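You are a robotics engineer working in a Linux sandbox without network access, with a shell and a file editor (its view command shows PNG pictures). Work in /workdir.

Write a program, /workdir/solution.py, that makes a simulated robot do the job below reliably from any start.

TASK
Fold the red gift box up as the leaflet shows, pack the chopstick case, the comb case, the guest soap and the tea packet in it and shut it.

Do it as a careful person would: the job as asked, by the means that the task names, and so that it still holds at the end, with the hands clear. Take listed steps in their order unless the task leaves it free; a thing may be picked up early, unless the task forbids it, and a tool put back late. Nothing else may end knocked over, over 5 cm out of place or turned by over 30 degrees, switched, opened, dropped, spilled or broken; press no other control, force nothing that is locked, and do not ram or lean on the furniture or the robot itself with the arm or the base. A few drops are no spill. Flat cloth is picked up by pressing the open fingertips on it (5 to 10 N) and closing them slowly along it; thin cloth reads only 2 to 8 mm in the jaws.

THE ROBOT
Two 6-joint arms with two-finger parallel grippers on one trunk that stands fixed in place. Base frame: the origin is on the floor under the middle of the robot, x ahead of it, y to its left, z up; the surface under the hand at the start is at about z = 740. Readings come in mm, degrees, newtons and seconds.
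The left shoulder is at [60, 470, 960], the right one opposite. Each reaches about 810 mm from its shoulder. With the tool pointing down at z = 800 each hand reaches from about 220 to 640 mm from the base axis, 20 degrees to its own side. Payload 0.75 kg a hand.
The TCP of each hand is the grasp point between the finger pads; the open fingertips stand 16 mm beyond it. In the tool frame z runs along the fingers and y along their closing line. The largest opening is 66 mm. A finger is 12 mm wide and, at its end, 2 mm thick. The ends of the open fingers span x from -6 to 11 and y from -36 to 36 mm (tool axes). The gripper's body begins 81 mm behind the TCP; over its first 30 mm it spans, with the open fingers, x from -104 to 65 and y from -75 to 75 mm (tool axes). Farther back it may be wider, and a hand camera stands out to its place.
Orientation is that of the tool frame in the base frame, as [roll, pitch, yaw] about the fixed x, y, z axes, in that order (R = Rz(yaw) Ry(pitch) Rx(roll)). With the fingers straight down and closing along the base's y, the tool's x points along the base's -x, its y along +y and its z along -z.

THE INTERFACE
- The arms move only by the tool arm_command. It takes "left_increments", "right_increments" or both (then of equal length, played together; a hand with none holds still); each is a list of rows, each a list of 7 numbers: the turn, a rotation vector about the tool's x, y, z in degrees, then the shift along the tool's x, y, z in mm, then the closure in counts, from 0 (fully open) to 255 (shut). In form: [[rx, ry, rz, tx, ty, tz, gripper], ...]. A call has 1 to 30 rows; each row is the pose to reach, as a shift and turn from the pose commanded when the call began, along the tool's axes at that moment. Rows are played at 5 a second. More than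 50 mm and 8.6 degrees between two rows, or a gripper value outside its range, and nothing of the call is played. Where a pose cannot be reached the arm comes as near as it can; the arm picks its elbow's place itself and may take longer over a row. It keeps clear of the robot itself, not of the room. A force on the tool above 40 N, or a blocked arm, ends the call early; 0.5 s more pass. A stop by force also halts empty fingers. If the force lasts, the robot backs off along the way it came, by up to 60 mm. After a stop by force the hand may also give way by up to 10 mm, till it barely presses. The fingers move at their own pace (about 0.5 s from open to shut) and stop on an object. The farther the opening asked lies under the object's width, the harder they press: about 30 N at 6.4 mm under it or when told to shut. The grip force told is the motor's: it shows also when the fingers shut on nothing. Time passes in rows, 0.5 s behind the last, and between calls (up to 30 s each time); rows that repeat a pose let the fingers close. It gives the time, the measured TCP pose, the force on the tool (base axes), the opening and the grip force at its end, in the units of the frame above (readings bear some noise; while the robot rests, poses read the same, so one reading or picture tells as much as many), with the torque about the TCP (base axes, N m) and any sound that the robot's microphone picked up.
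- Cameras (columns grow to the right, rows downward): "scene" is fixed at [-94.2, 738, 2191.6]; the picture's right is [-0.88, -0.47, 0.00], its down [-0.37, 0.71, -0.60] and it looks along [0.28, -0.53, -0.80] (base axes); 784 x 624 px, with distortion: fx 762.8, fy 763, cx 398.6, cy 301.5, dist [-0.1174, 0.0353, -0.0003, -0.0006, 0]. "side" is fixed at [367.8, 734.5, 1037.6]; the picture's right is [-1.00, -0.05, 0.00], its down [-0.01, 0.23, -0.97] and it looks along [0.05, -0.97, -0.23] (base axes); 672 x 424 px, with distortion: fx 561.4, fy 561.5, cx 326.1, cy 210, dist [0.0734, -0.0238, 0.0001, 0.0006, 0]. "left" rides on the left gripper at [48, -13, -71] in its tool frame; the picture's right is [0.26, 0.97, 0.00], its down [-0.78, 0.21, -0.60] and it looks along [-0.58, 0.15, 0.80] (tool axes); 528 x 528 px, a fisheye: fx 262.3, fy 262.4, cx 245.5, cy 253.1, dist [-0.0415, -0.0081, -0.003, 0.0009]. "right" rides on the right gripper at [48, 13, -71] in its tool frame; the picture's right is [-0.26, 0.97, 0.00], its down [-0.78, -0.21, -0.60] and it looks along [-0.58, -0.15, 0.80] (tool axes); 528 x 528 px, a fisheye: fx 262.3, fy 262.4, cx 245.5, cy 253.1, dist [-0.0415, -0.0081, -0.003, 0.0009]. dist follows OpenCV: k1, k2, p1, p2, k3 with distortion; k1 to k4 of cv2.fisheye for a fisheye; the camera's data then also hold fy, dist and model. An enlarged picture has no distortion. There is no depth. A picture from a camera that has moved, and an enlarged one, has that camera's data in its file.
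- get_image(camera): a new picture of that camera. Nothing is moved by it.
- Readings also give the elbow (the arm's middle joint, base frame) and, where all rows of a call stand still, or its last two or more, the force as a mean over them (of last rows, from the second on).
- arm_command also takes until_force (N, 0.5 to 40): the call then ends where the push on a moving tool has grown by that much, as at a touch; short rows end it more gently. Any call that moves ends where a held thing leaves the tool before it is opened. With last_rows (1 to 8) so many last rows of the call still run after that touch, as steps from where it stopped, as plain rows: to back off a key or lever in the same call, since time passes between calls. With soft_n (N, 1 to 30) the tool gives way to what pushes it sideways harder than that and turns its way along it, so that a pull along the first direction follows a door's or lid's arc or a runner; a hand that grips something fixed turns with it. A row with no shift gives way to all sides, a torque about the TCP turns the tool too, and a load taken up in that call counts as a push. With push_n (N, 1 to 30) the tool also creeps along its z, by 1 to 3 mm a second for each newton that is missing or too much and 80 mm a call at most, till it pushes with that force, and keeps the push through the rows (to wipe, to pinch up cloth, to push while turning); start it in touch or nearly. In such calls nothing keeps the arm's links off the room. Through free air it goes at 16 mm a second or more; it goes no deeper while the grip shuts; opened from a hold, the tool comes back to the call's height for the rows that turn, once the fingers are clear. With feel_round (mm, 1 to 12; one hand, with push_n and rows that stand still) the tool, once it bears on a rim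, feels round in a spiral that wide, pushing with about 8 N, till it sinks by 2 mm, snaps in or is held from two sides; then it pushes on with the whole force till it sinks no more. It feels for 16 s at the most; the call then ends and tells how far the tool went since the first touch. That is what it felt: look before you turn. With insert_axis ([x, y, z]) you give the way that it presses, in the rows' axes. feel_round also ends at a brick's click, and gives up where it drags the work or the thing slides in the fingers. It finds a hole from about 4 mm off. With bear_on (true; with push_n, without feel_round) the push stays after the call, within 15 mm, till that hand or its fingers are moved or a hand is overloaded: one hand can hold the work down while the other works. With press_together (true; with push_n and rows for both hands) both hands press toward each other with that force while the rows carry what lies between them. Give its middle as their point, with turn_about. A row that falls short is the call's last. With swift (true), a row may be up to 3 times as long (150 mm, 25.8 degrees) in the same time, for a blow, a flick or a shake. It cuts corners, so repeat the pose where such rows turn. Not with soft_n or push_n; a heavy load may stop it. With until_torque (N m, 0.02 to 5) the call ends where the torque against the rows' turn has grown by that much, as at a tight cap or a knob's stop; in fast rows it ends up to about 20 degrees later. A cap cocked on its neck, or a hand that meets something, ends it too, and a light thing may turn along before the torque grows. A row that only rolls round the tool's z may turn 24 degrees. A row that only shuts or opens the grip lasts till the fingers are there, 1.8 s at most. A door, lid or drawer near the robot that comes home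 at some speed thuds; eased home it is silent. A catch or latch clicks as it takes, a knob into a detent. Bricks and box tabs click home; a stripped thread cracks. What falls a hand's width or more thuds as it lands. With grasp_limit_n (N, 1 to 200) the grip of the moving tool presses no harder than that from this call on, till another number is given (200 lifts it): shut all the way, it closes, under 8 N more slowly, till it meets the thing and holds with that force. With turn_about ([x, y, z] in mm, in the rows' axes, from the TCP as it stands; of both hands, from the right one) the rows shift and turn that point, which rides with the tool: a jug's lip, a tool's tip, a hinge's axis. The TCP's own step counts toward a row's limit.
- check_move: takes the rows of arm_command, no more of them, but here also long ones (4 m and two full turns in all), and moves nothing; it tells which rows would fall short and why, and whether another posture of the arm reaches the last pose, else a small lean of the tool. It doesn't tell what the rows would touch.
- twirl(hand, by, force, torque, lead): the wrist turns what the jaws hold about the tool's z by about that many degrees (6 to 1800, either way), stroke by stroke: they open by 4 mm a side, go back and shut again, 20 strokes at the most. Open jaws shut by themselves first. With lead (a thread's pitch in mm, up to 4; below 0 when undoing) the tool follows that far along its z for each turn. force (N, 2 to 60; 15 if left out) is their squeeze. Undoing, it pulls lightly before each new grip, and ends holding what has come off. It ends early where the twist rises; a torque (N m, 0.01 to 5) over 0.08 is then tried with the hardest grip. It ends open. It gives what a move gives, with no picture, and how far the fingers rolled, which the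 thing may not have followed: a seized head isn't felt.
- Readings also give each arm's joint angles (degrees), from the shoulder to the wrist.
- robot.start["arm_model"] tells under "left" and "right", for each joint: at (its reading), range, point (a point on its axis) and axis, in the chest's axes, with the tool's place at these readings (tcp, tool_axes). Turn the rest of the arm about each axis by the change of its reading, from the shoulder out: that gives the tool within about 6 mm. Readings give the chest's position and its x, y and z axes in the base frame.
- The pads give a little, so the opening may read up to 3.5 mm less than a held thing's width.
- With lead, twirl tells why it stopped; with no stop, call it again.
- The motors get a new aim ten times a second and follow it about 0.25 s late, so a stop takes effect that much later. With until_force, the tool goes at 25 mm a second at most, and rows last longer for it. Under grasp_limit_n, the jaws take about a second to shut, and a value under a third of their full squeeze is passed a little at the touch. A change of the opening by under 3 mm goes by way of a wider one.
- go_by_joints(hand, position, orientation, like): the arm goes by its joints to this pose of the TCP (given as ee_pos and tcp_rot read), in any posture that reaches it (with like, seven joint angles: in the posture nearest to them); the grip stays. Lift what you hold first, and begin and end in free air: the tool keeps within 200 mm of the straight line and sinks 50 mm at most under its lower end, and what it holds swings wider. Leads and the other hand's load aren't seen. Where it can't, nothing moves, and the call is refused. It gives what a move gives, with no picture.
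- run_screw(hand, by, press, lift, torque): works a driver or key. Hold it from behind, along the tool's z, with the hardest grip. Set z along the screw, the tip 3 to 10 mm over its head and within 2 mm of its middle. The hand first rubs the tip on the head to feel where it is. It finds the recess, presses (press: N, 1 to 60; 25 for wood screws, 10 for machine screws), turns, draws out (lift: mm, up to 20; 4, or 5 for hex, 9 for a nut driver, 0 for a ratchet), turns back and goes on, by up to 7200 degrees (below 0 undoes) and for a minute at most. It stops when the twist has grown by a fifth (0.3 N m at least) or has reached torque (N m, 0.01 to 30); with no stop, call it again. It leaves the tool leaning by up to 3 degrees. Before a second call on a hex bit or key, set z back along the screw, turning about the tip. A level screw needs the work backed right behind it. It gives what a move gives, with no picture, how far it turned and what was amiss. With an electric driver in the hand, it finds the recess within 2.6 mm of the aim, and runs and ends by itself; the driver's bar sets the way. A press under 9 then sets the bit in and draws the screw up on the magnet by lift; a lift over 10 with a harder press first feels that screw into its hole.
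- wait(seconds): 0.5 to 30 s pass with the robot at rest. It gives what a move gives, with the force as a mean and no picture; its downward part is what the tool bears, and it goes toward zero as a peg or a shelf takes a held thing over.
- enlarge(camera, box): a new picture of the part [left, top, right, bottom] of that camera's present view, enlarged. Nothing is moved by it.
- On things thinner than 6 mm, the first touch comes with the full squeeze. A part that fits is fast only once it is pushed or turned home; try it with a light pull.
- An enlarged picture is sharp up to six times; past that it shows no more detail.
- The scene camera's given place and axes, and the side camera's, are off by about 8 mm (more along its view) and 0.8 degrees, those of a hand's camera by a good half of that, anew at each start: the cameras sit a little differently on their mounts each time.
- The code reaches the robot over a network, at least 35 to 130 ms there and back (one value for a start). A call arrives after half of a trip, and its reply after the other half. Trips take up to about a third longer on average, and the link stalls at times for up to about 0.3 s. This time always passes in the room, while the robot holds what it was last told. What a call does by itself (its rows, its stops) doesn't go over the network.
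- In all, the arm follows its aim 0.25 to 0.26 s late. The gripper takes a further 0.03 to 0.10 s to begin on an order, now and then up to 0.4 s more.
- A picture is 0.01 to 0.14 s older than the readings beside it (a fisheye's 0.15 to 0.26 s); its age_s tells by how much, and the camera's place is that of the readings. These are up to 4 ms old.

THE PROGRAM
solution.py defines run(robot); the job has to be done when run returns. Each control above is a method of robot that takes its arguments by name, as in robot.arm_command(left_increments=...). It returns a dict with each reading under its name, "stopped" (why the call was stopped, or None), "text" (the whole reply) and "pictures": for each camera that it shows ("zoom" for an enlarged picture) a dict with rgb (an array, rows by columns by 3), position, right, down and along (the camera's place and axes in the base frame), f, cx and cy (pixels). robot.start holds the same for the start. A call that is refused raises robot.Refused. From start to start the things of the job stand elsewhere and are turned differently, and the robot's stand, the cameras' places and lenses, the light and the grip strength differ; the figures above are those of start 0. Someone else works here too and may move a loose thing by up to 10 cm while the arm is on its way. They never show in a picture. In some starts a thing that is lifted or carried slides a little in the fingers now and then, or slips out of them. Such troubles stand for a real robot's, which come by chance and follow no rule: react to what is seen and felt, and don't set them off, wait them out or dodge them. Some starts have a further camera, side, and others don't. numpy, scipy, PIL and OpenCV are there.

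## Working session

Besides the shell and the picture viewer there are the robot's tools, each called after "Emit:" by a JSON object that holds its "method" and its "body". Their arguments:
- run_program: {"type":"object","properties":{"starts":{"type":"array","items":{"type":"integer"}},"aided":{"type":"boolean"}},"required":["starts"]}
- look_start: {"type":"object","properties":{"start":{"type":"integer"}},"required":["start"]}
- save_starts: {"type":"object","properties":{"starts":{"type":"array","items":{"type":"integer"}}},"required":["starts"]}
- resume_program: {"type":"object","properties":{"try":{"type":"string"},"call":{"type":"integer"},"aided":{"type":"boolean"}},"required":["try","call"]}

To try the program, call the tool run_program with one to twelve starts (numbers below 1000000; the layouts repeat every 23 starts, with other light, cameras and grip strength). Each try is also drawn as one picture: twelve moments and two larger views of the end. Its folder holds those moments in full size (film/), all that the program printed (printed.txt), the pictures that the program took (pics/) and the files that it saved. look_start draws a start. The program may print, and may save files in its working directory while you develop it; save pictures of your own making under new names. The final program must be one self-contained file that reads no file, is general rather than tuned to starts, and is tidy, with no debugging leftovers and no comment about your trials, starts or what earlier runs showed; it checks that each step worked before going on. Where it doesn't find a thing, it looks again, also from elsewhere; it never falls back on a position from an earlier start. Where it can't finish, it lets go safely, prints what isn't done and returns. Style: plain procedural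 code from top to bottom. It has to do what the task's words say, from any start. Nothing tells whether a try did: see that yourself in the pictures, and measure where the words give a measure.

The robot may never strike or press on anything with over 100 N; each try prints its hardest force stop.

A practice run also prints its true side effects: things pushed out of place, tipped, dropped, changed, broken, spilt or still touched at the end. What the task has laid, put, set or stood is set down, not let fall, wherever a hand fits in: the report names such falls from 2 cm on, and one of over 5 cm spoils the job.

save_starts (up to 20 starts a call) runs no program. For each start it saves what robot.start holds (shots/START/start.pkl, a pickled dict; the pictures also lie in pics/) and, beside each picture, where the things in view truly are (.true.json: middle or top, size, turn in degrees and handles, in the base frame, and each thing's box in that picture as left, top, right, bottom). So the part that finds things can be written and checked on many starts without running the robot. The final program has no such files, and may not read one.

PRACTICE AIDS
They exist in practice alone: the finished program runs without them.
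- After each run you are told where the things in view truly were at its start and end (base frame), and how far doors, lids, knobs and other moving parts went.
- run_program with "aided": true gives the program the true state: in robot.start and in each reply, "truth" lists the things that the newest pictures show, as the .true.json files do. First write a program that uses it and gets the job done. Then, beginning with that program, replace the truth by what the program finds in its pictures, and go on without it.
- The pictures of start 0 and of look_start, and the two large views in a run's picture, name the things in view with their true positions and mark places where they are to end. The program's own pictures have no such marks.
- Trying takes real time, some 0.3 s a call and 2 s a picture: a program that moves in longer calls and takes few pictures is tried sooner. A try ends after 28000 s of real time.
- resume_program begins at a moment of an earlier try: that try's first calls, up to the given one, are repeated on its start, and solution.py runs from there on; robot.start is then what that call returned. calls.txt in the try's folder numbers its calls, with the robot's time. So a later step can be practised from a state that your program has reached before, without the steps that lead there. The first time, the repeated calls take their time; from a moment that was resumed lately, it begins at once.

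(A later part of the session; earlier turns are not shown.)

```bash
cd /workdir; cat src/h_fold.py; cat dev/y1.py
```

```text
# ---------------------------------------------------------------- folding the tray

def flap_pose(hand, x, z, tilt, gap, spin=0, u=-8):
    """The hand leaned outward, its outer fingertip x inside the side's crease and z over the table."""
    s = SIDE[hand]
    return at(u, s * (100.5 - x), z) + gap / 2 * way(0, -s * cosd(tilt), sind(tilt)), lean(90 * s, tilt, spin)


def trace(hand, steps, speed, spin=0, u=-8, force=None):
    """Lead the outer fingertip through the steps (x, z, tilt, gap)."""
    for x, z, tilt, gap in steps:
        move(hand, [flap_pose(hand, x, z, tilt, gap, spin, u)], speed, counts(gap),
             None if force is None else force * way(0, -SIDE[hand]), gradual=True)
        repf('%d %d' % (x, z), hand)  #dev


def round_knee(angle, radius, tilt, gap):
    """The step that has the fingertip on the inner wall while that swings about the slightly raised outer wall's end."""
    return -56.5 - radius * cosd(angle) - sind(angle), 9 + radius * sind(angle) - 1.5 * cosd(angle), tilt, gap


def lift_flap(hand):
    """Stroke the side flap's edge off the table, hook under it and bend the inner wall up."""
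    swing(hand, [flap_pose(hand, -150, 70, 3, 66)], OPEN)
    for tilt, reach, force in ((3, -115.3, 8), (28, -113.3, 4)):
        level = 1.3 * (tilt > 3)
        move(hand, [flap_pose(hand, -127, 8 + level, tilt, 66, 0, -2)])
        trace(hand, [(-125, level - 2, tilt, 66)], 30, u=-2)
        trace(hand, [(reach, level - 1.5, tilt, 66)], 15, force=force)
        if tilt == 3:
            trace(hand, [(reach, 6, tilt, 66)], 15)
            trace(hand, [(-126, 6, tilt, 66)], 30, force=0)
    for step, force in (((-113, 8, 24, 66), 3), ((-112, 18, 16, 66), 3), ((-109, 30, 9, 66), 2), ((-102, 36, 8, 66), 0)):
        flap(hand, 8, step[1])  #dev
        trace(hand, [step], 30, force=force)
    flap(hand, 8, 60)  #dev
    trace(hand, [round_knee(50, 50, 8, 50), round_knee(70, 47, 8, 36)], 30)


def take_handle():
    """Pinch the right inner wall upright, to tip the blank by it."""
    flap('right', 2, 80)  #dev
    trace('right', [round_knee(90, 40, 2, 24), (-63.5, 21, 0, 10)], 40, u=0)
    return at(0, -160, 21), lean(-90, 0, 0)


def crease_walls():
    """Pin the front and then the back wall and tip the rest of the blank, so that each keeps a slope."""
    p0, R0 = take_handle()
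    for name, end, before, most, pin in (('front', -1, 20, 50, (-102, 25, lean(92, 30, -90))),
                                         ('back', 1, 29, 74, (104, 70, lean(92, 33, 5)))):
        mark('crease ' + name)  #dev
        R1, crease = rot(way(0, -end), before) @ R0, at(56 * end, 0, CARD / 2)

        def tip_through(first, last):
            turns = [rot(way(0, end), angle) for angle in np.linspace(first, last, 6)[1:]]
            move('right', [(crease + Q @ (p0 - crease), Q @ R1) for Q in turns], 50)
            rep('tip %d' % last, 'right', name, 'right outer', 'right top', 'right inner')  #dev

        set_grip('right', counts(10))
        move('right', [(p0, R1)], 60)
        set_grip('right', SHUT)
        let_go('left')
        press({'left': pin}, 14)
        free = 0.535 * (most - 8.5)
        tip_through(0, most)
        rest(2)
        tip_through(most, free)
        let_go('left', height=30)
        move('left', [(aim('left')[0] + way(0, 130, 90), None)])
        tip_through(free, 0)
        BOX[name] = free
        if end < 0:
            press({'left': (0, 60, lean(92, 30, -30))}, 14)
    hold_left_flap()
    set_grip('right', counts(30))
    move('right', [(p0 + way(-15, -25, 30), None), (p0 + way(-30, -30, 75), None)], 60)
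    flap('right', 2, 47)  #dev


def hold_left_flap():
    move('left', [(at(0, 158, 70), lean(88, 40, -90))], grip=OPEN)
    press({'left': (0, 158, lean(88, 40, -90))}, 22, OPEN)


def raise_back_wall():
    """Take the lid's side between the open jaws and swing it far over, so that the back wall stays upright."""
    def fork(angle, off=-12, skew=25, dip=2, r=112):
        return on_wall(1, angle, r, -84, off), rot(way(0, -1), angle) @ lean(skew - 90, 90 - dip, skew + 180)

    p, R = fork(BOX['back'], -13, 15, 7)
    move('right', [(at(-10, -200, 120), lean(-90, 15, -70)), (at(110, -200, 120), lean(-80, 50, -150)),
                   (p + way(0, -70, 40), R), (p + way(0, -70, 0), R)], grip=OPEN)
    move('right', [(p, R)], 60)
    set_grip('right', 160)
    move('right', [fork(45, skew=20), fork(62), fork(80), fork(98), fork(115, skew=28, dip=0),
                   fork(135, -12, 30, -5, 118), fork(151, -12, 32, -12, 122)], 60)
    rep('over', 'right', 'back', 'lid')  #dev
    rest(30)
    move('right', [fork(130, skew=30, dip=-3), fork(105, dip=0), fork(82, 0)], 60)
    BOX['back'] = 84
    withdraw('right', 85, grip=80)


def raise_front_wall():
    """Hook one finger under the front wall's edge and fold it far over, so that it stays upright."""
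    def hook(angle, depth, gap):
        R = lean(180, 16, 90)
        p = on_wall(-1, angle, 56.6, -30, 0.75) + depth * R[:, 2] if angle < 70 \
            else on_wall(-1, angle, 56.6 - depth, -30, 0.75)
        return p + gap / 2 * way(cosd(16), 0, sind(16)), R

    p, R = hook(BOX['front'], 18, 66)
    swing('right', [(at(-60, -230, 150), lean(-90, 10, 0)), (p + way(-5, 0) - 60 * R[:, 2], R)], OPEN)
    move('right', [(p + way(-5, 0), R)], 50)
    move('right', [(p, R)], 20)
    move('right', [hook(30, 16, 66), hook(45, 13, 66), hook(70, 10, 66), hook(90, 10, 66)], 40)
    set_grip('right', 60)
    move('right', [hook(angle, 10, 50) for angle in (110, 130, 150)], 40)
    rep('over', 'right', 'front')  #dev
    rest(30)
    move('right', [hook(angle, 10, 50) for angle in (125, 100, 72)], 60)
    BOX['front'] = 85
    move('right', [(aim('right')[0] + 60 * Z, None)])


def hold_inside():
    """Press on the floor with the right hand, whose flank then keeps the front wall from tipping in."""
    R = lean(-90, 0, 180)
    swing('right', [(at(-25, -70, 110), R)], 60)
    move('right', [(at(-25, -70, 25), R)])
    press({'right': (-34, -70, R)}, 20, 60)


def fold_ear(hand, wall):
    """Push the ear far round with the shut fingertips; each step is (angle, height, distance, azimuth, tilt, spin)."""
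    s, end, name = SIDE[hand], 1 if wall == 'back' else -1, '%s %s ear' % (hand, wall)
    mark(name)  #dev
    if name == 'right back ear':
        steps = ((0, 36, 14, 76, 50, 0), (15, 36, 6, 80, 50, 0), (40, 36, 6, 85, 48, 0), (80, 36, 6, 90, 42, 0),
                 (110, 36, 6, 94, 41, 0), (135, 36, 6, 98, 41, 0), (150, 36, 5, 100, 42, 0))
    elif wall == 'back':
        steps = ((0, 25, 14, 76, 52, 0), (15, 24, 6, 80, 52, 0), (40, 22, 6, 85, 51, 0), (80, 16, 6, 90, 48, 0),
                 (110, 14, 6, 96, 48, 0), (135, 14, 6, 99, 48, 0), (150, 14, 5, 100, 48, 0))
    else:
        steps = ((0, 20, 14, 165, 24, 0), (15, 20, 6, 160, 22, -5), (40, 18, 6, 145, 19, -40),
                 (80, 16, 6, 120, 18, -100), (110, 14, 6, 90, 21, -150), (135, 14, 6, 75, 24, -170),
                 (150, 14, 5, 65, 24, -175))

    def poses(steps, more=0):
        return [(on_panel(name, end * (56 + height), s * 138.5, -off - more, angle),
                 lean(s * azimuth, tilt, s * spin)) for angle, height, off, azimuth, tilt, spin in steps]

    p, R = poses(steps)[0]
    swing(hand, [(p + 70 * Z, R)], SHUT)
    move(hand, [(p, R)], 80)
    if 'DRY' in globals():  #dev
        for st in steps[1:]: globals()['steps'](hand, name, [(st[0], poses([st])[0])], 50)  #dev
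    move(hand, poses(steps[-1:] if 'DRY' in globals() else steps[1:]), 50)
    rep('over', hand, name, wall)  #dev
    rest(10)
    BOX[name] = 88
    move(hand, poses(steps[-2:2:-1], 3), 80)
    move(hand, [(aim(hand)[0] + way(0, 15 * s) - 70 * aim(hand)[1][:, 2], None)])
    rep('out', hand, name, wall)  #dev


def right_the_back_wall():
    R = lean(90, 50, 0)
    move('left', [(at(40, 185, 115), R), (on_wall(1, 68, 120, 170, 17), R), (on_wall(1, 68, 120, 124, 17), R)])
    move('left', [(on_wall(1, angle, 120, 124, 17), R) for angle in (80, 91, 78)], 50)
    move('left', [(on_wall(1, 78, 120, 175, 14), R)])
    swing('left', [(at(-20, 200, 110), lean(110, 25, 0))])


def right_the_front_wall():
    R = lean(160, 22, -30)
    swing('left', [(on_wall(-1, 66, 45, 82, 10) + 60 * Z, R)])
    move('left', [(on_wall(-1, 66, 45, 82, 10), R)])
    move('left', [(on_wall(-1, angle, 45, 82, off), R) for angle, off in ((80, 6), (90, 5), (72, 8))], 50)
    move('left', [(aim('left')[0] + 70 * Z, R)])


def leave_flap(hand):
    flap(hand, 2, 40)  #dev
    trace(hand, [(-105, 34, 8, 50), (-120, 34, 8, 66)], 70)


def bend_knee(hand):
    """Bend both creases of the wall's top well, and lift the outer wall so that a finger fits under it."""
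    def clamp(outer, inner, r=38):
        return flap_pose(hand, -58 * cosd(outer) - r * cosd(inner), 58 * sind(outer) + r * sind(inner) + 2,
                         90 - inner, 0, 180)

    move(hand, [(aim(hand)[0] + 60 * Z, None)])
    swing(hand, [flap_pose(hand, -124, 95, 10, 66, 180)], OPEN)
    trace(hand, [(-122, 22, 10, 66), (-104, 24, 10, 66)], 70, 180)
    for st in ((50, 44, 10, 56), (70, 44, 10, 44), (90, 42, 12, 40), (112, 42, 14, 40), (90, 36, 4, 20)):  #dev
        flap(hand, 8, st[0] - 8)  #dev
        trace(hand, [round_knee(*st)], 40, 180)  #dev
    move(hand, [clamp(7, 90)], 30, SHUT, gradual=True)
    repf('shut', hand)  #dev
    move(hand, [clamp(0, 90)], 30)
    move(hand, [clamp(-3, 101)], 30, push=way(0, 3 * SIDE[hand], -12))
    repf('pressed', hand)  #dev
    rest(8)
    move(hand, [clamp(0, 100)], 20, push=np.zeros(3))
    repf('eased', hand)  #dev
    move(hand, [clamp(15, 98), clamp(30, 98), clamp(52, 100), clamp(22, 100)], 40)
    set_grip(hand, OPEN)


def roll_side(hand):
    """Stand the outer wall up with one finger and roll the inner wall down with the other."""
    flap(hand, 18, 82); mark('under')  #dev
    trace(hand, [(-70, 12, 20, 66), (-55, 13, 22, 66)], 50, 180)
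    for angle in (35, 50, 65, 78, 89):
        flap(hand, angle, 82); mark('outer')  #dev
        trace(hand, [(-53 * cosd(angle) - sind(angle), 53 * sind(angle) - cosd(angle), 27, 66)], 40, 180)
    flap(hand, 90, 90, 80); mark('roll')  #dev
    STATE['clicks'] = 0
    try:
        trace(hand, [(-2, 50, 27, 50), (-1, 38, 24, 50), (-1, 27, 15, 42), (-1, 17, 5, 30), (-1.5, 10, 0, 22),
                     (-3, 10, 0, 14)], 20, 180)
    except Stopped:
        pass
    set_grip(hand, SHUT)
    repf('shut', hand); print('clicks', STATE['clicks'])  #dev
    flap(hand, 90, 90, 90)  #dev


def carry_box(hand, x, y, yaw):
    """Draw the box over the table by the side wall that the hand holds."""
    p, R = aim(hand)
    spot, Q = in_box(p), rot(Z, yaw - BOX['yaw'])
    BOX.update(x=x, y=y, yaw=yaw)
    move(hand, [(at(*spot), Q @ R)], 60)
    push(hand, -4 * Z)
def run(robot):
    boot(robot)
    if phase('cal'):
        for h in SIDE: print(h,calibrate(h)); park(h)
        for h in SIDE: print(touch_blank(h)); park(h)
    if phase('slide'):
        bring(378,-92,0)
    if phase('lift'):
        move('right',[(at(0,-200,110),None)]); press({'left':(0,10,tool(90,35,10))},18); look(); lift_flap('right')
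    if phase('crease'):
        crease_walls(); snap('creased')
    if phase('back'):
        look(); raise_back_wall(); take('scene'); truth('back')
    if phase('front'):
        look(); raise_front_wall(); snap('walls')
    if phase('ears'):
        look(); hold_inside(); let_go('left'); move('left',[(at(30,190,90),None)]); look()
        fold_ear('left','back'); mark('erect'); right_the_back_wall(); fold_ear('left','front'); mark('erect2'); right_the_front_wall(); snap('ears')
    if phase('leftflap'):
        look(); lift_flap('left'); leave_flap('left'); mark('knee'); bend_knee('left'); take('scene'); repf('free','left')
    if phase('leftroll'):
        look(); roll_side('left'); snap('left')
    if phase('carry'):
        let_go('right',height=70); move('right',[(at(-30,-150,130),None)]); regain('right'); carry_box('left',420,40,0); swing('right',[(at(20,-190,130),lean(-90,20,0))]); truth('carried')
    if phase('rightears'):
        look(); fold_ear('right','back'); swing('right',[(at(-20,-200,120),lean(-110,25,0))]); fold_ear('right','front'); snap('ears')
    if phase('rightflap'):
        look(); bend_knee('right'); take('scene'); repf('free','right')
    if phase('rightroll'):
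        look(); roll_side('right'); snap('right')
    phase('pack')
```

Emit:
{"method": "resume_program", "body": {"try": "047_start9", "call": 178, "aided": true}}

```text
start 9: the program ran to its end; ended at 556 s after 103 calls; force stops 0; side effects: gift box left front ear is still touched; picture: runs/048_start9/film.png
truly, at the start (base frame, mm): red gift box middle [362.0, -110.0, 741.0], turned -92.0 degrees; chopstick case middle [322.0, 215.0, 748.0], turned -45.0 degrees; red gift box inside top [366.0, -110.0, 742.0], turned -92.0 degrees; comb case middle [309.0, -510.0, 748.0], turned -144.0 degrees; guest soap middle [538.0, 106.0, 749.0], turned 88.0 degrees; tea packet middle [552.0, -375.0, 749.0], turned 98.0 degrees; red gift box right inner wall middle [357.0, -300.0, 741.0], turned to 0.0 degrees (shut 90.0, open 0.0); red gift box right wall top middle [358.0, -270.0, 741.0], turned to 0.0 degrees (shut 90.0, open 0.0); red gift box left front ear middle [283.0, 15.0, 741.0], turned to -0.0 degrees (shut 90.0, open 0.0); red gift box right outer wall middle [359.0, -239.0, 741.0], turned to 0.0 degrees (shut 90.0, open 0.0); red gift box left outer wall middle [366.0, 20.0, 741.0], turned to 0.0 degrees (shut 90.0, open 0.0); red gift box left wall top middle [367.0, 51.0, 741.0], turned to 0.0 degrees (shut 90.0, open 0.0); red gift box right back ear middle [442.0, -235.0, 741.0], turned to 0.0 degrees (shut 90.0, open 0.0); red gift box left inner wall middle [367.0, 81.0, 741.0], turned to 0.0 degrees (shut 90.0, open 0.0); red gift box right front ear middle [276.0, -230.0, 741.0], turned to -0.0 degrees (shut 90.0, open 0.0); red gift box front wall middle [278.0, -107.0, 741.0], turned to 0.0 degrees (shut 90.0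, open 0.0)
truly, at the end (base frame, mm): red gift box middle [437.0, 51.0, 744.0], turned -81.0 degrees; chopstick case middle [319.0, 258.0, 748.0], turned -21.0 degrees; red gift box inside top [441.0, 52.0, 745.0], turned -81.0 degrees; comb case middle [309.0, -510.0, 748.0], turned -144.0 degrees; guest soap middle [538.0, 106.0, 749.0], turned 88.0 degrees; tea packet middle [552.0, -375.0, 749.0], turned 98.0 degrees; red gift box left front ear middle [386.0, 139.0, 777.0], turned to 99.8 degrees (shut 90.0, open 0.0); red gift box right outer wall middle [458.0, -76.0, 744.0], turned to 0.2 degrees (shut 90.0, open 0.0); red gift box left outer wall middle [416.0, 179.0, 746.0], turned to 4.5 degrees (shut 90.0, open 0.0); red gift box left back ear middle [457.0, 155.0, 772.0], turned to 88.4 degrees (shut 90.0, open 0.0); red gift box right back ear middle [496.0, -53.0, 771.0], turned to 55.6 degrees (shut 90.0, open 0.0); red gift box right front ear middle [399.0, -79.0, 774.0], turned to 1.4 degrees (shut 90.0, open 0.0); red gift box right wall top middle [463.0, -106.0, 745.0], turned to 30.0 degrees (shut 90.0, open 0.0); red gift box left wall top middle [411.0, 209.0, 749.0], turned to 12.7 degrees (shut 90.0, open 0.0); red gift box right inner wall middle [468.0, -129.0, 765.0], turned to 10.9 degrees (shut 90.0, open 0.0); red gift box left inner wall middle [407.0, 237.0, 762.0], turned to 7.9 degrees (shut 90.0, open 0.0)
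truly, parts that move: red gift box right inner wall turns from 90 (shut) to 0 (open) degrees: 0 at the start, 0 to 30.1 on the way, 10.9 at the end; red gift box right wall top turns from 90 (shut) to 0 (open) degrees: 0 at the start, 0 to 83.3 on the way, 30 at the end; red gift box left front ear turns from 90 (shut) to 0 (open) degrees: -0 at the start, -6.1 to 149 on the way, 99.8 at the end; red gift box right outer wall turns from 90 (shut) to 0 (open) degrees: 0 at the start, -2.8 to 11.2 on the way, 0.2 at the end; red gift box left outer wall turns from 90 (shut) to 0 (open) degrees: 0 at the start, -0.1 to 13.5 on the way, 4.5 at the end; red gift box left wall top turns from 90 (shut) to 0 (open) degrees: 0 at the start, -0.7 to 31.1 on the way, 12.7 at the end; red gift box right back ear turns from 90 (shut) to 0 (open) degrees: 0 at the start, -2.2 to 101 on the way, 55.6 at the end; red gift box left inner wall turns from 90 (shut) to 0 (open) degrees: 0 at the start, 0 to 23.5 on the way, 7.9 at the end
38.0, 52.0, 744.0] 11.0 3 gap 20.2
  [259] shut [  -7.  -158.4   49.9] F [-11.5  -7.    0.7] Router=1.9 Rtop=70.9 Rinner=17.3 [438.0, 53.0, 744.0] 10.0 3 gap 1.0
  [261] pressed [  -6.4 -151.    43.7] F [-6.9 -6.1 16.3] Router=0.0 Rtop=72.9 Rinner=29.8 [439.0, 53.0, 745.0] 11.0 1 gap 1.0
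  [263] eased [  -6.3 -151.5   43.9] F [13.   9.8  1.1] Router=0.6 Rtop=73.7 Rinner=27.6 [439.0, 53.0, 744.0] 11.0 1 gap 1.0
  [266] free [  -7.9 -148.3   57.8] F [15.6 11.3 -3. ] Router=0.6 Rtop=40.4 Rinner=14.7 [437.0, 52.0, 744.0] 10.0 3 gap 66.0
CHECKPOINT rightroll 266
  [267] -70 12 [  -8.1 -138.1   22.2] F [12.3  6.6 -4.2] Router=-2.8 Rtop=24.0 Rinner=10.9 [437.0, 52.0, 745.0] 10.0 1 gap 66.0
  [268] -55 13 [  -9.4 -126.9   26.8] F [-9.3 -5.5  2.5] Router=0.2 Rtop=29.9 Rinner=10.9 [437.0, 52.0, 744.0] 10.0 3 gap 66.0
  [269] -43 29 [  -8.7 -114.8   41.9] F [10.4  5.5 -5.8] Router=0.2 Rtop=29.9 Rinner=10.9 [437.0, 52.0, 744.0] 10.0 3 gap 66.0
  [270] -34 39 [  -9.5 -108.2   50.5] F [ 0.8  0.7 -6.5] Router=0.2 Rtop=29.9 Rinner=10.9 [437.0, 52.0, 744.0] 10.0 3 gap 66.0
  [271] -23 47 [ -9.3 -95.   60.8] F [-8.2 -4.7 -0.3] Router=0.2 Rtop=30.0 Rinner=10.9 [437.0, 52.0, 744.0] 10.0 3 gap 66.0
  [272] -11 51 [ -7.8 -84.5  68. ] F [-10.6  -6.2   1.7] Router=0.2 Rtop=30.0? Rinner=10.9? [437.0, 52.0, 744.0] 10.0 3 gap 66.0
  [273] -1 52 [ -7.2 -74.9  69.3] F [-10.4  -6.5   0.8] Router=0.2 Rtop=30.0? Rinner=10.9? [437.0, 52.0, 744.0] 9.0 3 gap 66.0
  [274] -2 50 [ -9.2 -79.1  61.1] F [12.5  8.  -3.4] Router=0.2 Rtop=30.0? Rinner=10.9? [437.0, 52.0, 744.0] 9.0 3 gap 50.1
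  [275] -1 38 [ -7.6 -80.   50.2] F [-10.5  -7.    1.3] Router=0.2 Rtop=30.0 Rinner=10.9? [437.0, 52.0, 744.0] 9.0 3 gap 50.1
  [276] -1 27 [ -6.1 -83.3  36.1] F [-12.1  -8.5   1.2] Router=0.2 Rtop=30.0 Rinner=10.9 [437.0, 52.0, 744.0] 9.0 3 gap 42.0
  [277] -1 17 [ -7.4 -87.6  20.3] F [-12.2 -11.    1.6] Router=0.2 Rtop=30.0 Rinner=10.9 [437.0, 52.0, 744.0] 9.0 3 gap 30.1
  [278] -1 10 [ -6.4 -93.   12.7] F [-13.8 -11.2   2.2] Router=0.2 Rtop=30.0 Rinner=10.9 [437.0, 52.0, 744.0] 9.0 3 gap 22.3
  [279] -3 10 [ -8.4 -98.    6.7] F [13.9 11.4 -5.4] Router=0.2 Rtop=30.0 Rinner=10.9 [437.0, 52.0, 744.0] 9.0 3 gap 14.3
  [280] shut [ -8.1 -97.8   7.6] F [ 7.4  6.  -4.8] Router=0.2 Rtop=30.0 Rinner=10.9 [437.0, 51.0, 744.0] 9.0 3 gap 0.1
clicks 0
[281 556s] right | ([437.0, 51.0, 744.0], 9.0, 3) back=83? front=79? Lbackear=88 Lfrontear=100 Linner=8 Louter=4 Ltop=13 Rbackear=56 Rinner=11 Rtop=30
CHECKPOINT pack 281
```

```bash
cd /workdir; cat src/c_model.py src/d_cam.py src/e_calib.py src/g_hold.py dev/devtools.py
```

```text
# ---------------------------------------------------------------- the box's shape
# Box axes: u from the front wall toward the lid, v to the left, w up; mm on the flat blank.

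CARD = 1.5


def mirrored(half):
    return half + [(u, -v) for u, v in half[::-1]]


def make_panels():
    """name: (parent, a point on the crease, the crease's axis, outline)"""
    ear = [(58, 98.5), (58, 145.8), (62.3, 150), (95.1, 150), (109.1, 125), (111.1, 98.5)]
    wing = [(114.9, 92.7), (116.4, 100.7), (119.7, 108), (126.2, 116.5), (134.7, 124.5), (146.7, 132),
            (161.2, 141.1), (200.3, 141.1), (217.8, 92.7)]
    panels = {
        'base': (None, (0, 0), X, mirrored([(-56, 100.5), (56, 100.5)])),
        'front': ('base', (-56, 0), Y,
                  mirrored([(-102, 0.01), (-103.5, 5.5), (-107, 9.5), (-112.6, 11), (-112.6, 98.5), (-56, 98.5)])),
        'back': ('base', (56, 0), -Y, mirrored([(56, 98.5), (113, 98.5)])),
        'lid': ('back', (113, 0), -Y, mirrored([(113, 92.7), (222, 92.7)])),
        'tuck': ('lid', (222, 0), -Y,
                 mirrored([(222, 88.1), (251.5, 88.1), (260, 86.4), (267, 81.7), (271.8, 74.5), (273.5, 66.1)]))}
    for side, s in SIDE.items():
        for name, parent, crease, outline in (
                ('front ear', 'front', 98.5, [(-u, v) for u, v in ear]),
                ('back ear', 'back', 98.5, ear),
                ('wing', 'lid', 92.7, wing),
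                ('outer', 'base', 100.5, [(-56.5, 100.5), (-56.5, 157.7), (56.5, 157.7), (56.5, 100.5)]),
                ('top', side + ' outer', 157.7, [(-53.6, 157.7), (-53.4, 162.5), (53.4, 162.5), (53.6, 157.7)]),
                ('inner', side + ' top', 162.5, [(-53.4, 162.5), (-50.6, 217.8), (50.6, 217.8), (53.4, 162.5)])):
            panels[side + ' ' + name] = (parent, (0, crease * s), X * s, [(u, v * s) for u, v in outline])
    return panels


def sample_rim(outline, step=4.0):
    """Points along an outline with their outward directions, and the ring of points between them."""
    a = np.array(outline, float)
    b = np.roll(a, -1, 0)
    sense = np.sign((a[:, 0] * b[:, 1] - a[:, 1] * b[:, 0]).sum())
    points, normals, ring = [], [], []
    for p, q in zip(a, b):
        n, d = max(1, round(np.linalg.norm(q - p) / step)), unit(q - p)
        for k in range(n):
            points.append([*(p + (q - p) * (k + 0.5) / n), 0])
            ring.append([*(p + (q - p) * k / n), 0])
            normals.append([sense * d[1], -sense * d[0], 0])
    return np.array(points), np.array(normals), np.array(ring)


def flat_outline():
    """The points of the panels' rims that border the table while the blank lies flat."""
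    points, normals = [], []
    for name, (p, d, _) in RIMS.items():
        free = np.ones(len(p), bool)
        for panel in PANELS.values():
            outline = np.array(panel[3], np.float32)
            free &= np.array([cv2.pointPolygonTest(outline, (u, v), True) < -1 for u, v, _ in p + 3.3 * d])
        if name.endswith('inner'):
            free &= ~((np.abs(np.abs(p[:, 0]) - 30) < 13) & (np.abs(p[:, 1]) > 216))
        points.append(p[free])
        normals.append(d[free])
    return np.vstack(points), np.vstack(normals)


PANELS = make_panels()
RIMS = {name: sample_rim(panel[3]) for name, panel in PANELS.items()}
FLAT_POINTS, FLAT_NORMALS = flat_outline()
BOX = {'x': 0.0, 'y': 0.0, 'yaw': 0.0}


def frames(box):
    """For each panel the turn and shift that carry its flat coordinates into the room."""
    result = {'base': (rot(Z, box['yaw']), vec(box['x'], box['y'], TABLE + CARD / 2))}
    for name, (parent, point, axis, _) in PANELS.items():
        if parent:
            (R, t), Q, p = result[parent], rot(axis, box.get(name, 0)), vec(*point, 0)
            result[name] = (R @ Q, t + R @ (p - Q @ p))
    return result


def at(u, v, w):
    """The room's point at box coordinates u, v and height w over the table."""
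    return vec(BOX['x'], BOX['y'], TABLE) + rot(Z, BOX['yaw']) @ vec(u, v, w)


def in_box(p):
    return rot(Z, -BOX['yaw']) @ (p - vec(BOX['x'], BOX['y'], TABLE))


def lean(azimuth, tilt, spin):
    """tool(), with the directions counted from the box's u."""
    return tool(azimuth + BOX['yaw'], tilt, spin + BOX['yaw'])


def on_panel(name, u, v, w, angle=None):
    """The room's point at a panel's flat coordinates, with its crease at that angle."""
    R, t = frames(BOX if angle is None else dict(BOX, **{name: angle}))[name]
    return R @ vec(u, v, w) + t


def on_wall(end, angle, r, v, off):
    """The point r up the back (end 1) or front wall (end -1) at that angle, off its outer face."""
    c, s = np.cos(np.radians(angle)), np.sin(np.radians(angle))
    return at(end * (56 + r * c + off * s), v, CARD / 2 + r * s - off * c)


# ---------------------------------------------------------------- cameras

def camera_pose(picture):
    u, _, vt = np.linalg.svd(np.stack([picture['right'], picture['down'], picture['along']], 1))
    return u @ vt, np.array(picture['position'], float)


def project(picture, points, pose=None):
    R, t = pose or picture['pose']
    c = (np.asarray(points, float) - t) @ R
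    x, y, z = c[..., 0], c[..., 1], c[..., 2]
    k = picture.get('dist')
    if picture.get('model') == 'fisheye':
        r = np.hypot(x, y) + 1e-9
        angle = np.arctan2(r, z)
        a2 = np.minimum(angle, 1.5) ** 2
        s = angle * (1 + a2 * (k[0] + a2 * (k[1] + a2 * (k[2] + a2 * k[3])))) / r
        a, b = x * s, y * s
    else:
        a, b = x / np.maximum(z, 1e-3), y / np.maximum(z, 1e-3)
        if picture.get('model') == 'radial':
            r2 = np.minimum(a * a + b * b, 1.5)
            s = 1 + r2 * (k[0] + r2 * (k[1] + r2 * k[4]))
            a, b = (a * s + 2 * k[2] * a * b + k[3] * (r2 + 2 * a * a),
                    b * s + k[2] * (r2 + 2 * b * b) + 2 * k[3] * a * b)
    return np.stack([picture['f'] * a + picture['cx'], picture.get('fy', picture['f']) * b + picture['cy']], -1)


def hand_camera(hand, q):
    """True pose of a hand's camera at the joint readings q."""
    s, mount = SIDE[hand], ARM[hand]['mount']
    p, R = tip_at(hand, q)
    axes = np.array([[0.2559 * s, -0.7757, -0.5769], [0.9667, 0.2054 * s, 0.1525 * s], [0, -0.5968, 0.8024]])
    return R @ turn(mount[3:]) @ axes, p + R @ (vec(48, -13 * s, -70.5) + mount[:3] - TIP)


def take(camera):
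    picture = STATE['robot'].get_image(camera=camera)['pictures'][camera]
    picture['camera'] = camera
    if camera in SIDE:
        picture['joints'] = read_joints(camera)
        picture['pose'] = hand_camera(camera, picture['joints'])
    else:
        picture['pose'] = STATE.get(camera) or camera_pose(picture)
    return picture


def card_maps(picture):
    """How red each pixel is, and its green value, in which card and table differ most."""
    if 'red' not in picture:
        f = cv2.GaussianBlur(picture['rgb'].astype(np.float32), (0, 0), 0.6) + 2
        picture['red'], picture['green'] = (f[..., 0] - np.maximum(f[..., 1], f[..., 2])) / f[..., 0], f[..., 1]
    return picture['red'], picture['green']


def find_edges(picture, pixels, normals, reach):
    """Offset along each normal to the nearest step from card to something bright, and whether there is one."""
    red, green = card_maps(picture)
    s = np.arange(-reach - 3, reach + 3.01, 0.5)
    c = pixels[:, None, :] + s[None, :, None] * normals[:, None, :]
    r, g = (map_coordinates(m, [c[..., 1], c[..., 0]], order=1) for m in (red, green))
    middle, g0, g1 = (g[:, :-12] + g[:, 12:]) / 2, g[:, 6:-6], g[:, 7:-5]
    step = (r[:, :-12] > 0.42) & (r[:, 12:] < 0.25) & (g[:, 12:] > 1.6 * g[:, :-12]) & (g0 <= middle) & (g1 > middle)
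    offsets = s[6:-6] + 0.5 * (middle - g0) / np.maximum(g1 - g0, 1e-3)
    best = np.arange(len(pixels)), np.argmin(np.where(step, np.abs(offsets), 1e9), 1)
    return offsets[best], step[best]


def edge_normals(picture, points, along, outward, pose):
    pixels = project(picture, points, pose)
    t = project(picture, points + along, pose) - pixels
    n = np.stack([t[:, 1], -t[:, 0]], 1) / (np.linalg.norm(t, axis=1)[:, None] + 1e-9)
    return pixels, n * np.sign(((project(picture, points + outward, pose) - pixels) * n).sum(1))[:, None]


def fit_camera(picture, reaches=(40, 30, 20, 14, 10, 6, 4, 3, 3)):
    """The camera's true pose from the flat blank's outline, with its weight matrix; None if too little shows."""
    (R0, t0), (B, b) = picture['pose'], frames(BOX)['base']
    points, outward = FLAT_POINTS @ B.T + b, FLAT_NORMALS @ B.T
    points = points + np.where(((t0 - points) * outward).sum(1) > 0, -CARD / 2, CARD / 2)[:, None] * Z
    x, prior = np.zeros(6), vec(10, 10, 10, 4, 4, 4) ** -2

    def pose(x):
        return turn(x[3:]) @ R0, t0 + x[:3]

    for reach in reaches:
        pixels, normals = edge_normals(picture, points, np.cross(Z, outward), outward, pose(x))
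        d, ok = find_edges(picture, pixels, normals, reach)
        if ok.sum() < 30:
            return None
        J = np.stack([((project(picture, points[ok], pose(x + 0.01 * e)) - pixels[ok]) * normals[ok]).sum(1) * 100
                      for e in np.eye(6)], 1)
        d, dx = d[ok], np.zeros(6)
        for _ in range(5):
            w = 1 / (1 + ((d - J @ dx) / (0.15 * reach)) ** 2) / (0.15 * reach + 0.3) ** 2
            weight = J.T @ (J * w[:, None]) + np.diag(prior)
            dx = np.linalg.solve(weight, J.T @ (w * d) - prior * x)
        x = x + dx
    close = np.abs(d - J @ dx) < 1
    return (pose(x), weight) if close.sum() > 60 and close.mean() > 0.8 else None


def fit_arm(hand, views, touches=()):
    """Joint offsets, shift and camera mount that explain the camera poses seen at the given joint readings."""
    arm = ARM[hand]
    spread = vec(0.7, 0.7, 0.7, 4, 4, 4, 7, 7, 1.5, 4, 4, 4, 0.5, 0.5, 0.5)
    roots = [np.linalg.cholesky(np.linalg.inv(np.linalg.inv(w) + np.diag(vec(.3, .3, .3, .07, .07, .07) ** 2))).T
             for _, _, w in views]

    def errors(x):
        arm.update(offset=x[:6], shift=x[6:9], mount=x[9:])
        result = []
        for (q, (R, t), _), root in zip(views, roots):
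            Rm, tm = hand_camera(hand, q)
            result.extend(root @ np.r_[tm - t, turn_vector(Rm @ R.T)])
        for q in touches:
            p, R = tip_at(hand, q)
            result.append((p[2] - drop(R) - TABLE - CARD) / 0.1)
        return np.r_[result, x / spread]

    fit = least_squares(errors, np.r_[arm['offset'], arm['shift'], arm['mount']], loss='soft_l1', f_scale=2)
    return np.sqrt(np.mean(errors(fit.x)[:6 * len(views)] ** 2))


# ---------------------------------------------------------------- getting ready

def park_pose(hand):
    return vec(250, 400 * SIDE[hand], 985), tool(0, 0, 0)


def park(hand):
    p, R = aim(hand)
    move(hand, [(vec(p[0], p[1], max(p[2], 930)), R), park_pose(hand)], 220)


def calibrate(hand):
    """Look at the flat blank from many postures and learn where the hand truly is."""
    s, views = SIDE[hand], []
    for x, y, z, azimuth, tilt, spin in (
            (330, 30, 900, 130, 25, -30), (400, 0, 860, 170, 35, -10), (330, -10, 830, 110, 35, 20),
            (300, 40, 850, 80, 25, 50), (370, 60, 880, 110, 5, 0), (390, 20, 830, 120, 25, -60),
            (310, 0, 870, 140, 35, -100), (290, -20, 840, 100, 30, -60)):
        p = vec(x + 0.5 * (BOX['x'] - 350), s * y + 0.6 * BOX['y'], z)
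        R = tool(s * azimuth, tilt, s * spin)
        while joints_for(hand, p, R) is None or joints_for(hand, p, R)[2] < 25:
            p = p + 10 * unit(vec(60, 470 * s, z) - p)
        move(hand, [(p, R)], 200)
        rest()
        note_rest(hand)
        picture = take(hand)
        found = fit_camera(picture)
        if found:
            views.append((picture['joints'], *found))
            error = fit_arm(hand, views)
    if len(views) < 5 or error > 3:
        raise Failed('the %s hand could not take its bearings from the blank' % hand)
    ARM[hand]['views'] = views
    return len(views), error


def touch_blank(hand):
    s, views = SIDE[hand], ARM[hand]['views']
    R = tool(s * 110, 35 if hand == 'left' else 15, 0)
    move(hand, [(at(0, 70 * s, 30), R)], 150, SHUT)
    move(hand, [(at(0, 70 * s, -4), R)], 30)
    error = fit_arm(hand, views, [read_joints(hand)])
    move(hand, [(at(0, 70 * s, 60), R)])
    return len(views), error


# ---------------------------------------------------------------- holding, sliding and lifting the card

def way(u, v, w=0):
    """The room's direction for a direction in box axes."""
    return rot(Z, BOX['yaw']) @ vec(u, v, w)


def press(spots, force, grip=SHUT):
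    """Set the fingertips on the card, {hand: (u, v, axes)}, and press with that force."""
    move_both({hand: [(at(u, v, 25), R)] for hand, (u, v, R) in spots.items()}, 150, dict.fromkeys(spots, grip))
    move_both({hand: [(at(u, v, CARD + drop(R) - 0.5), R)] for hand, (u, v, R) in spots.items()}, 40)
    play({hand: [ARM[hand]['aim']] * 3 for hand in spots}, None, dict.fromkeys(spots, -force * Z))


def slide_box(x, y, yaw):
    """Draw the card over the table under both hands' fingertips."""
    press({'left': (10, 130, tool(110, 10, -20)), 'right': (30, -130, tool(-110, 0, 20))}, 5)
    spots = {hand: in_box(tip(hand)[0]) * vec(1, 1, 0) for hand in SIDE}
    start, goal = vec(BOX['x'], BOX['y'], BOX['yaw']), vec(x, y, yaw)
    paths = {hand: [vec(*pose[:2], aim(hand)[0][2]) + rot(Z, pose[2]) @ spots[hand]
                    for pose in np.linspace(start, goal, 5)[1:]] for hand in SIDE}
    drags = {}
    for hand in SIDE:
        ahead = unit(paths[hand][-1] - aim(hand)[0])
        force = 11 - 5 * ahead @ unit(aim(hand)[0] - vec(60, 470 * SIDE[hand], TABLE))
        drags[hand] = force * (0.5 * ahead - Z)
    play({hand: [ARM[hand]['aim']] for hand in SIDE}, None, drags)
    move_together({hand: [(p, None) for p in paths[hand]] for hand in SIDE}, 40)
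    move_together({hand: [(aim(hand)[0] + (paths[hand][-1] - tip(hand)[0]) * vec(1, 1, 0), None)] for hand in SIDE}, 25)
    left, right = tip('left')[0], tip('right')[0]
    line, was = left - right, spots['left'] - spots['right']
    yaw = np.degrees(np.arctan2(was[0], was[1]) - np.arctan2(line[0], line[1]))
    centre = (left + right - rot(Z, yaw) @ (spots['left'] + spots['right'])) / 2
    BOX.update(x=centre[0], y=centre[1], yaw=yaw)
    let_go('left', 'right')


def let_go(*hands, height=40):
    """Take the push off without drawing the card along, and lift the hands."""
    for hand in hands:
        ARM[hand]['aim'] = read_joints(hand)
    play({hand: plan(hand, [(tip(hand)[0] + 2 * Z, None)], 10, 2) for hand in hands}, None, dict.fromkeys(hands, np.zeros(3)))
    move_both({hand: [(aim(hand)[0] + height * Z, None)] for hand in hands})


# ---- dev only
import pickle, json, os
np.set_printoptions(precision=1, suppress=True, linewidth=200)
class Counting:
    def __init__(s, robot): s.r=robot; s.n=0; s.start=robot.start; s.Refused=robot.Refused; s.truth={}; s.log=[]; s.eat(robot.start)
    def eat(s, r):
        for t in r.get('truth') or []:
            s.truth[t['name'].replace('red gift box ','').replace(' wall','').replace('lid wing','wing').replace(' flap','')]=dict(t,n=s.n)
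    def __getattr__(s, k):
        f=getattr(s.r,k)
        def g(**kw):
            s.n+=1; r=f(**kw); s.eat(r)
            if 'left_force' in r:
                old=STATE['reply']; STATE['reply']=r
                with open('log.pkl','ab') as fh: pickle.dump((s.n,k,{h:dict(sent=ARM[h]['sent'],aim=ARM[h]['aim'],heading=ARM[h]['heading'],q=read_joints(h),F=r[h+'_force'],T=r[h+'_ft_torque'],gap=r[h+'_finger_gap']) for h in SIDE}),fh)
                STATE['reply']=old
            if r.get('stopped'): print('STOPPED', s.n, r['stopped'])
            for l in r['text'].split('\n'):
                if 'sound' in l or 'heard' in l or 'click' in l or 'short' in l: print('  TEXT', s.n, l)
            return r
        return g
def truth(label='', names=None):
    R=STATE['robot']; T=R.truth; b=T.get('red gift box')
    s=' '.join('%s=%.0f%s'%(n.replace('left ','L').replace('right ','R').replace(' ',''),t['now'],'' if t['n']>=R.n-1 else '?') for n,t in sorted(T.items()) if 'now' in t and (abs(t['now'])>1.5))
    print('[%d %.0fs] %s |'%(R.n,STATE['reply']['clock'],label), b and (b['centre'],b['yaw']+90,b['tilt']), s)
def where(h):
    r=STATE['reply']; print('     ',h,'tip',in_box(tip(h)[0]),'aim',in_box(aim(h)[0]),'F',rot(Z,-BOX['yaw'])@r[h+'_force'],'gap',r[h+'_finger_gap'])
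def checkpoint(name):
    R=STATE['robot']
    pickle.dump(dict(ARM=ARM,BOX=BOX,STATE={k:v for k,v in STATE.items() if k!='robot'},n=R.n,truth=R.truth),open('cp_%s.pkl'%name,'wb')); print('CHECKPOINT',name,R.n)
def restore(robot,path):
    d=pickle.load(open(path,'rb')); R=Counting(robot); begin(R); R.n=d['n']; R.truth=d['truth']
    [ARM[h].update(d['ARM'][h]) for h in SIDE]; BOX.update(d['BOX']); STATE.update(d['STATE']); STATE['robot']=R; STATE.setdefault('clicks',0)
    STATE['fish']=dict(model='fisheye',f=262.3,fy=262.4,cx=255,cy=258,dist=[-0.0415,-0.0081,-0.003,0.0009])
def snap(label,cam='scene',half=260,centre=None):
    R=STATE['robot']; p=STATE['fixed'][cam]; c=at(30,0,40) if centre is None else centre
    q=project(p,c); w=half*p['f']/np.linalg.norm(c-p['pose'][1]); H,W=p['shape']; hh=w*H/W
    im=R.enlarge(camera=cam,box=[int(max(0,q[0]-w)),int(max(0,q[1]-hh)),int(min(W,q[0]+w)),int(min(H,q[1]+hh))])['pictures']['zoom']['rgb']
    im=np.ascontiguousarray((255*(im/255.)**0.7).astype(np.uint8)[:,:,::-1]); cv2.putText(im,'%d %s'%(R.n,label),(8,30),0,1.0,(0,255,255),2)
    cv2.imwrite('snap_%04d.jpg'%R.n,im); truth(label)
def dev_begin(robot):
    begin(Counting(robot)); STATE['fish']={k:v for k,v in robot.start['pictures']['right'].items() if k!='rgb'}
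    STATE['fixed']={c:dict({k:v for k,v in p.items() if k!='rgb'},pose=camera_pose(p),shape=p['rgb'].shape[:2]) for c,p in robot.start['pictures'].items() if c not in SIDE}
def snaph(label,hand,point,half=44):
    R=STATE['robot']; p=dict(STATE['fish']); q=project(p,point,hand_camera(hand,read_joints(hand))); q=np.clip(q,half,527-half)
    im=R.enlarge(camera=hand,box=[int(q[0]-half),int(q[1]-half),int(q[0]+half),int(q[1]+half)])['pictures']['zoom']['rgb']
    im=np.ascontiguousarray((255*(im/255.)**0.6).astype(np.uint8)[:,:,::-1]); cv2.putText(im,'%d %s'%(R.n,label),(8,30),0,1.0,(0,255,255),2)
    cv2.imwrite('snap_%04d.jpg'%R.n,im)
def ang(name): return STATE['robot'].truth.get(name,{}).get('now')
def look(*a,**k): sync_box()
def sync_box():
    b=STATE['robot'].truth['red gift box']; BOX.update(x=b['centre'][0],y=b['centre'][1],yaw=b['yaw']+90)
def mark(name): STATE['mark']=name
def bring(x,y,yaw):
    if "DRY" in globals(): slide_box(x,y,yaw); return
    for k in range(3):
        sync_box()
        if np.hypot(BOX['x']-x,BOX['y']-y)<8 and abs(BOX['yaw']-yaw)<3.5: break
        slide_box(x,y,yaw); print('   hands say %.0f %.0f %.1f'%(BOX['x'],BOX['y'],BOX['yaw']),end=' '); truth('slid')
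    sync_box()
def boot(robot):
    if RESUME: restore(robot,RESUME)
    else:
        dev_begin(robot); sync_box()
        for h in SIDE: jump(h,*park_pose(h))
def rep(l,hand,*names):
    b=STATE['robot'].truth['red gift box']; r=STATE['reply']
    print('  [%d] %s'%(STATE['robot'].n,l),in_box(tip(hand)[0]),'F',rot(Z,-BOX['yaw'])@r[hand+'_force'],' '.join('%s=%s%s'%(n.replace('left ','L').replace('right ','R'),ang(n),'' if STATE['robot'].truth.get(n,{}).get('n',0)>=STATE['robot'].n else '?') for n in names),b['centre'],b['yaw']+90,b['tilt'],'gap',r[hand+'_finger_gap'])
def steps(hand,name,items,speed=60,names=(),**k):
    for a,pose in items:
        old=BOX.get(name,0); BOX[name]=a
        STATE['blend']=(name,old,a); mark('%s %s'%(name,a) if a>=old else '%s back %s'%(name,a))
        move(hand,[pose],speed,**k); STATE['blend']=None; rep('%s %s'%(name,a),hand,name,*names)
def state(**k): BOX.update({n.replace('_',' '):v for n,v in k.items()})
def flap(hand,a,b,c=0): BOX.update({hand+' outer':a,hand+' top':b,hand+' inner':c})
def repf(l,hand): rep(l,hand,*[hand+' '+n for n in ('outer','top','inner')])
def phase(name):
    """checkpoint; True if the phase is to be run"""
    global SKIP
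    if SKIP and name!=SKIP: return False
    if not SKIP and 'DRY' not in globals(): checkpoint(name)
    SKIP=None; mark(name); return True
```

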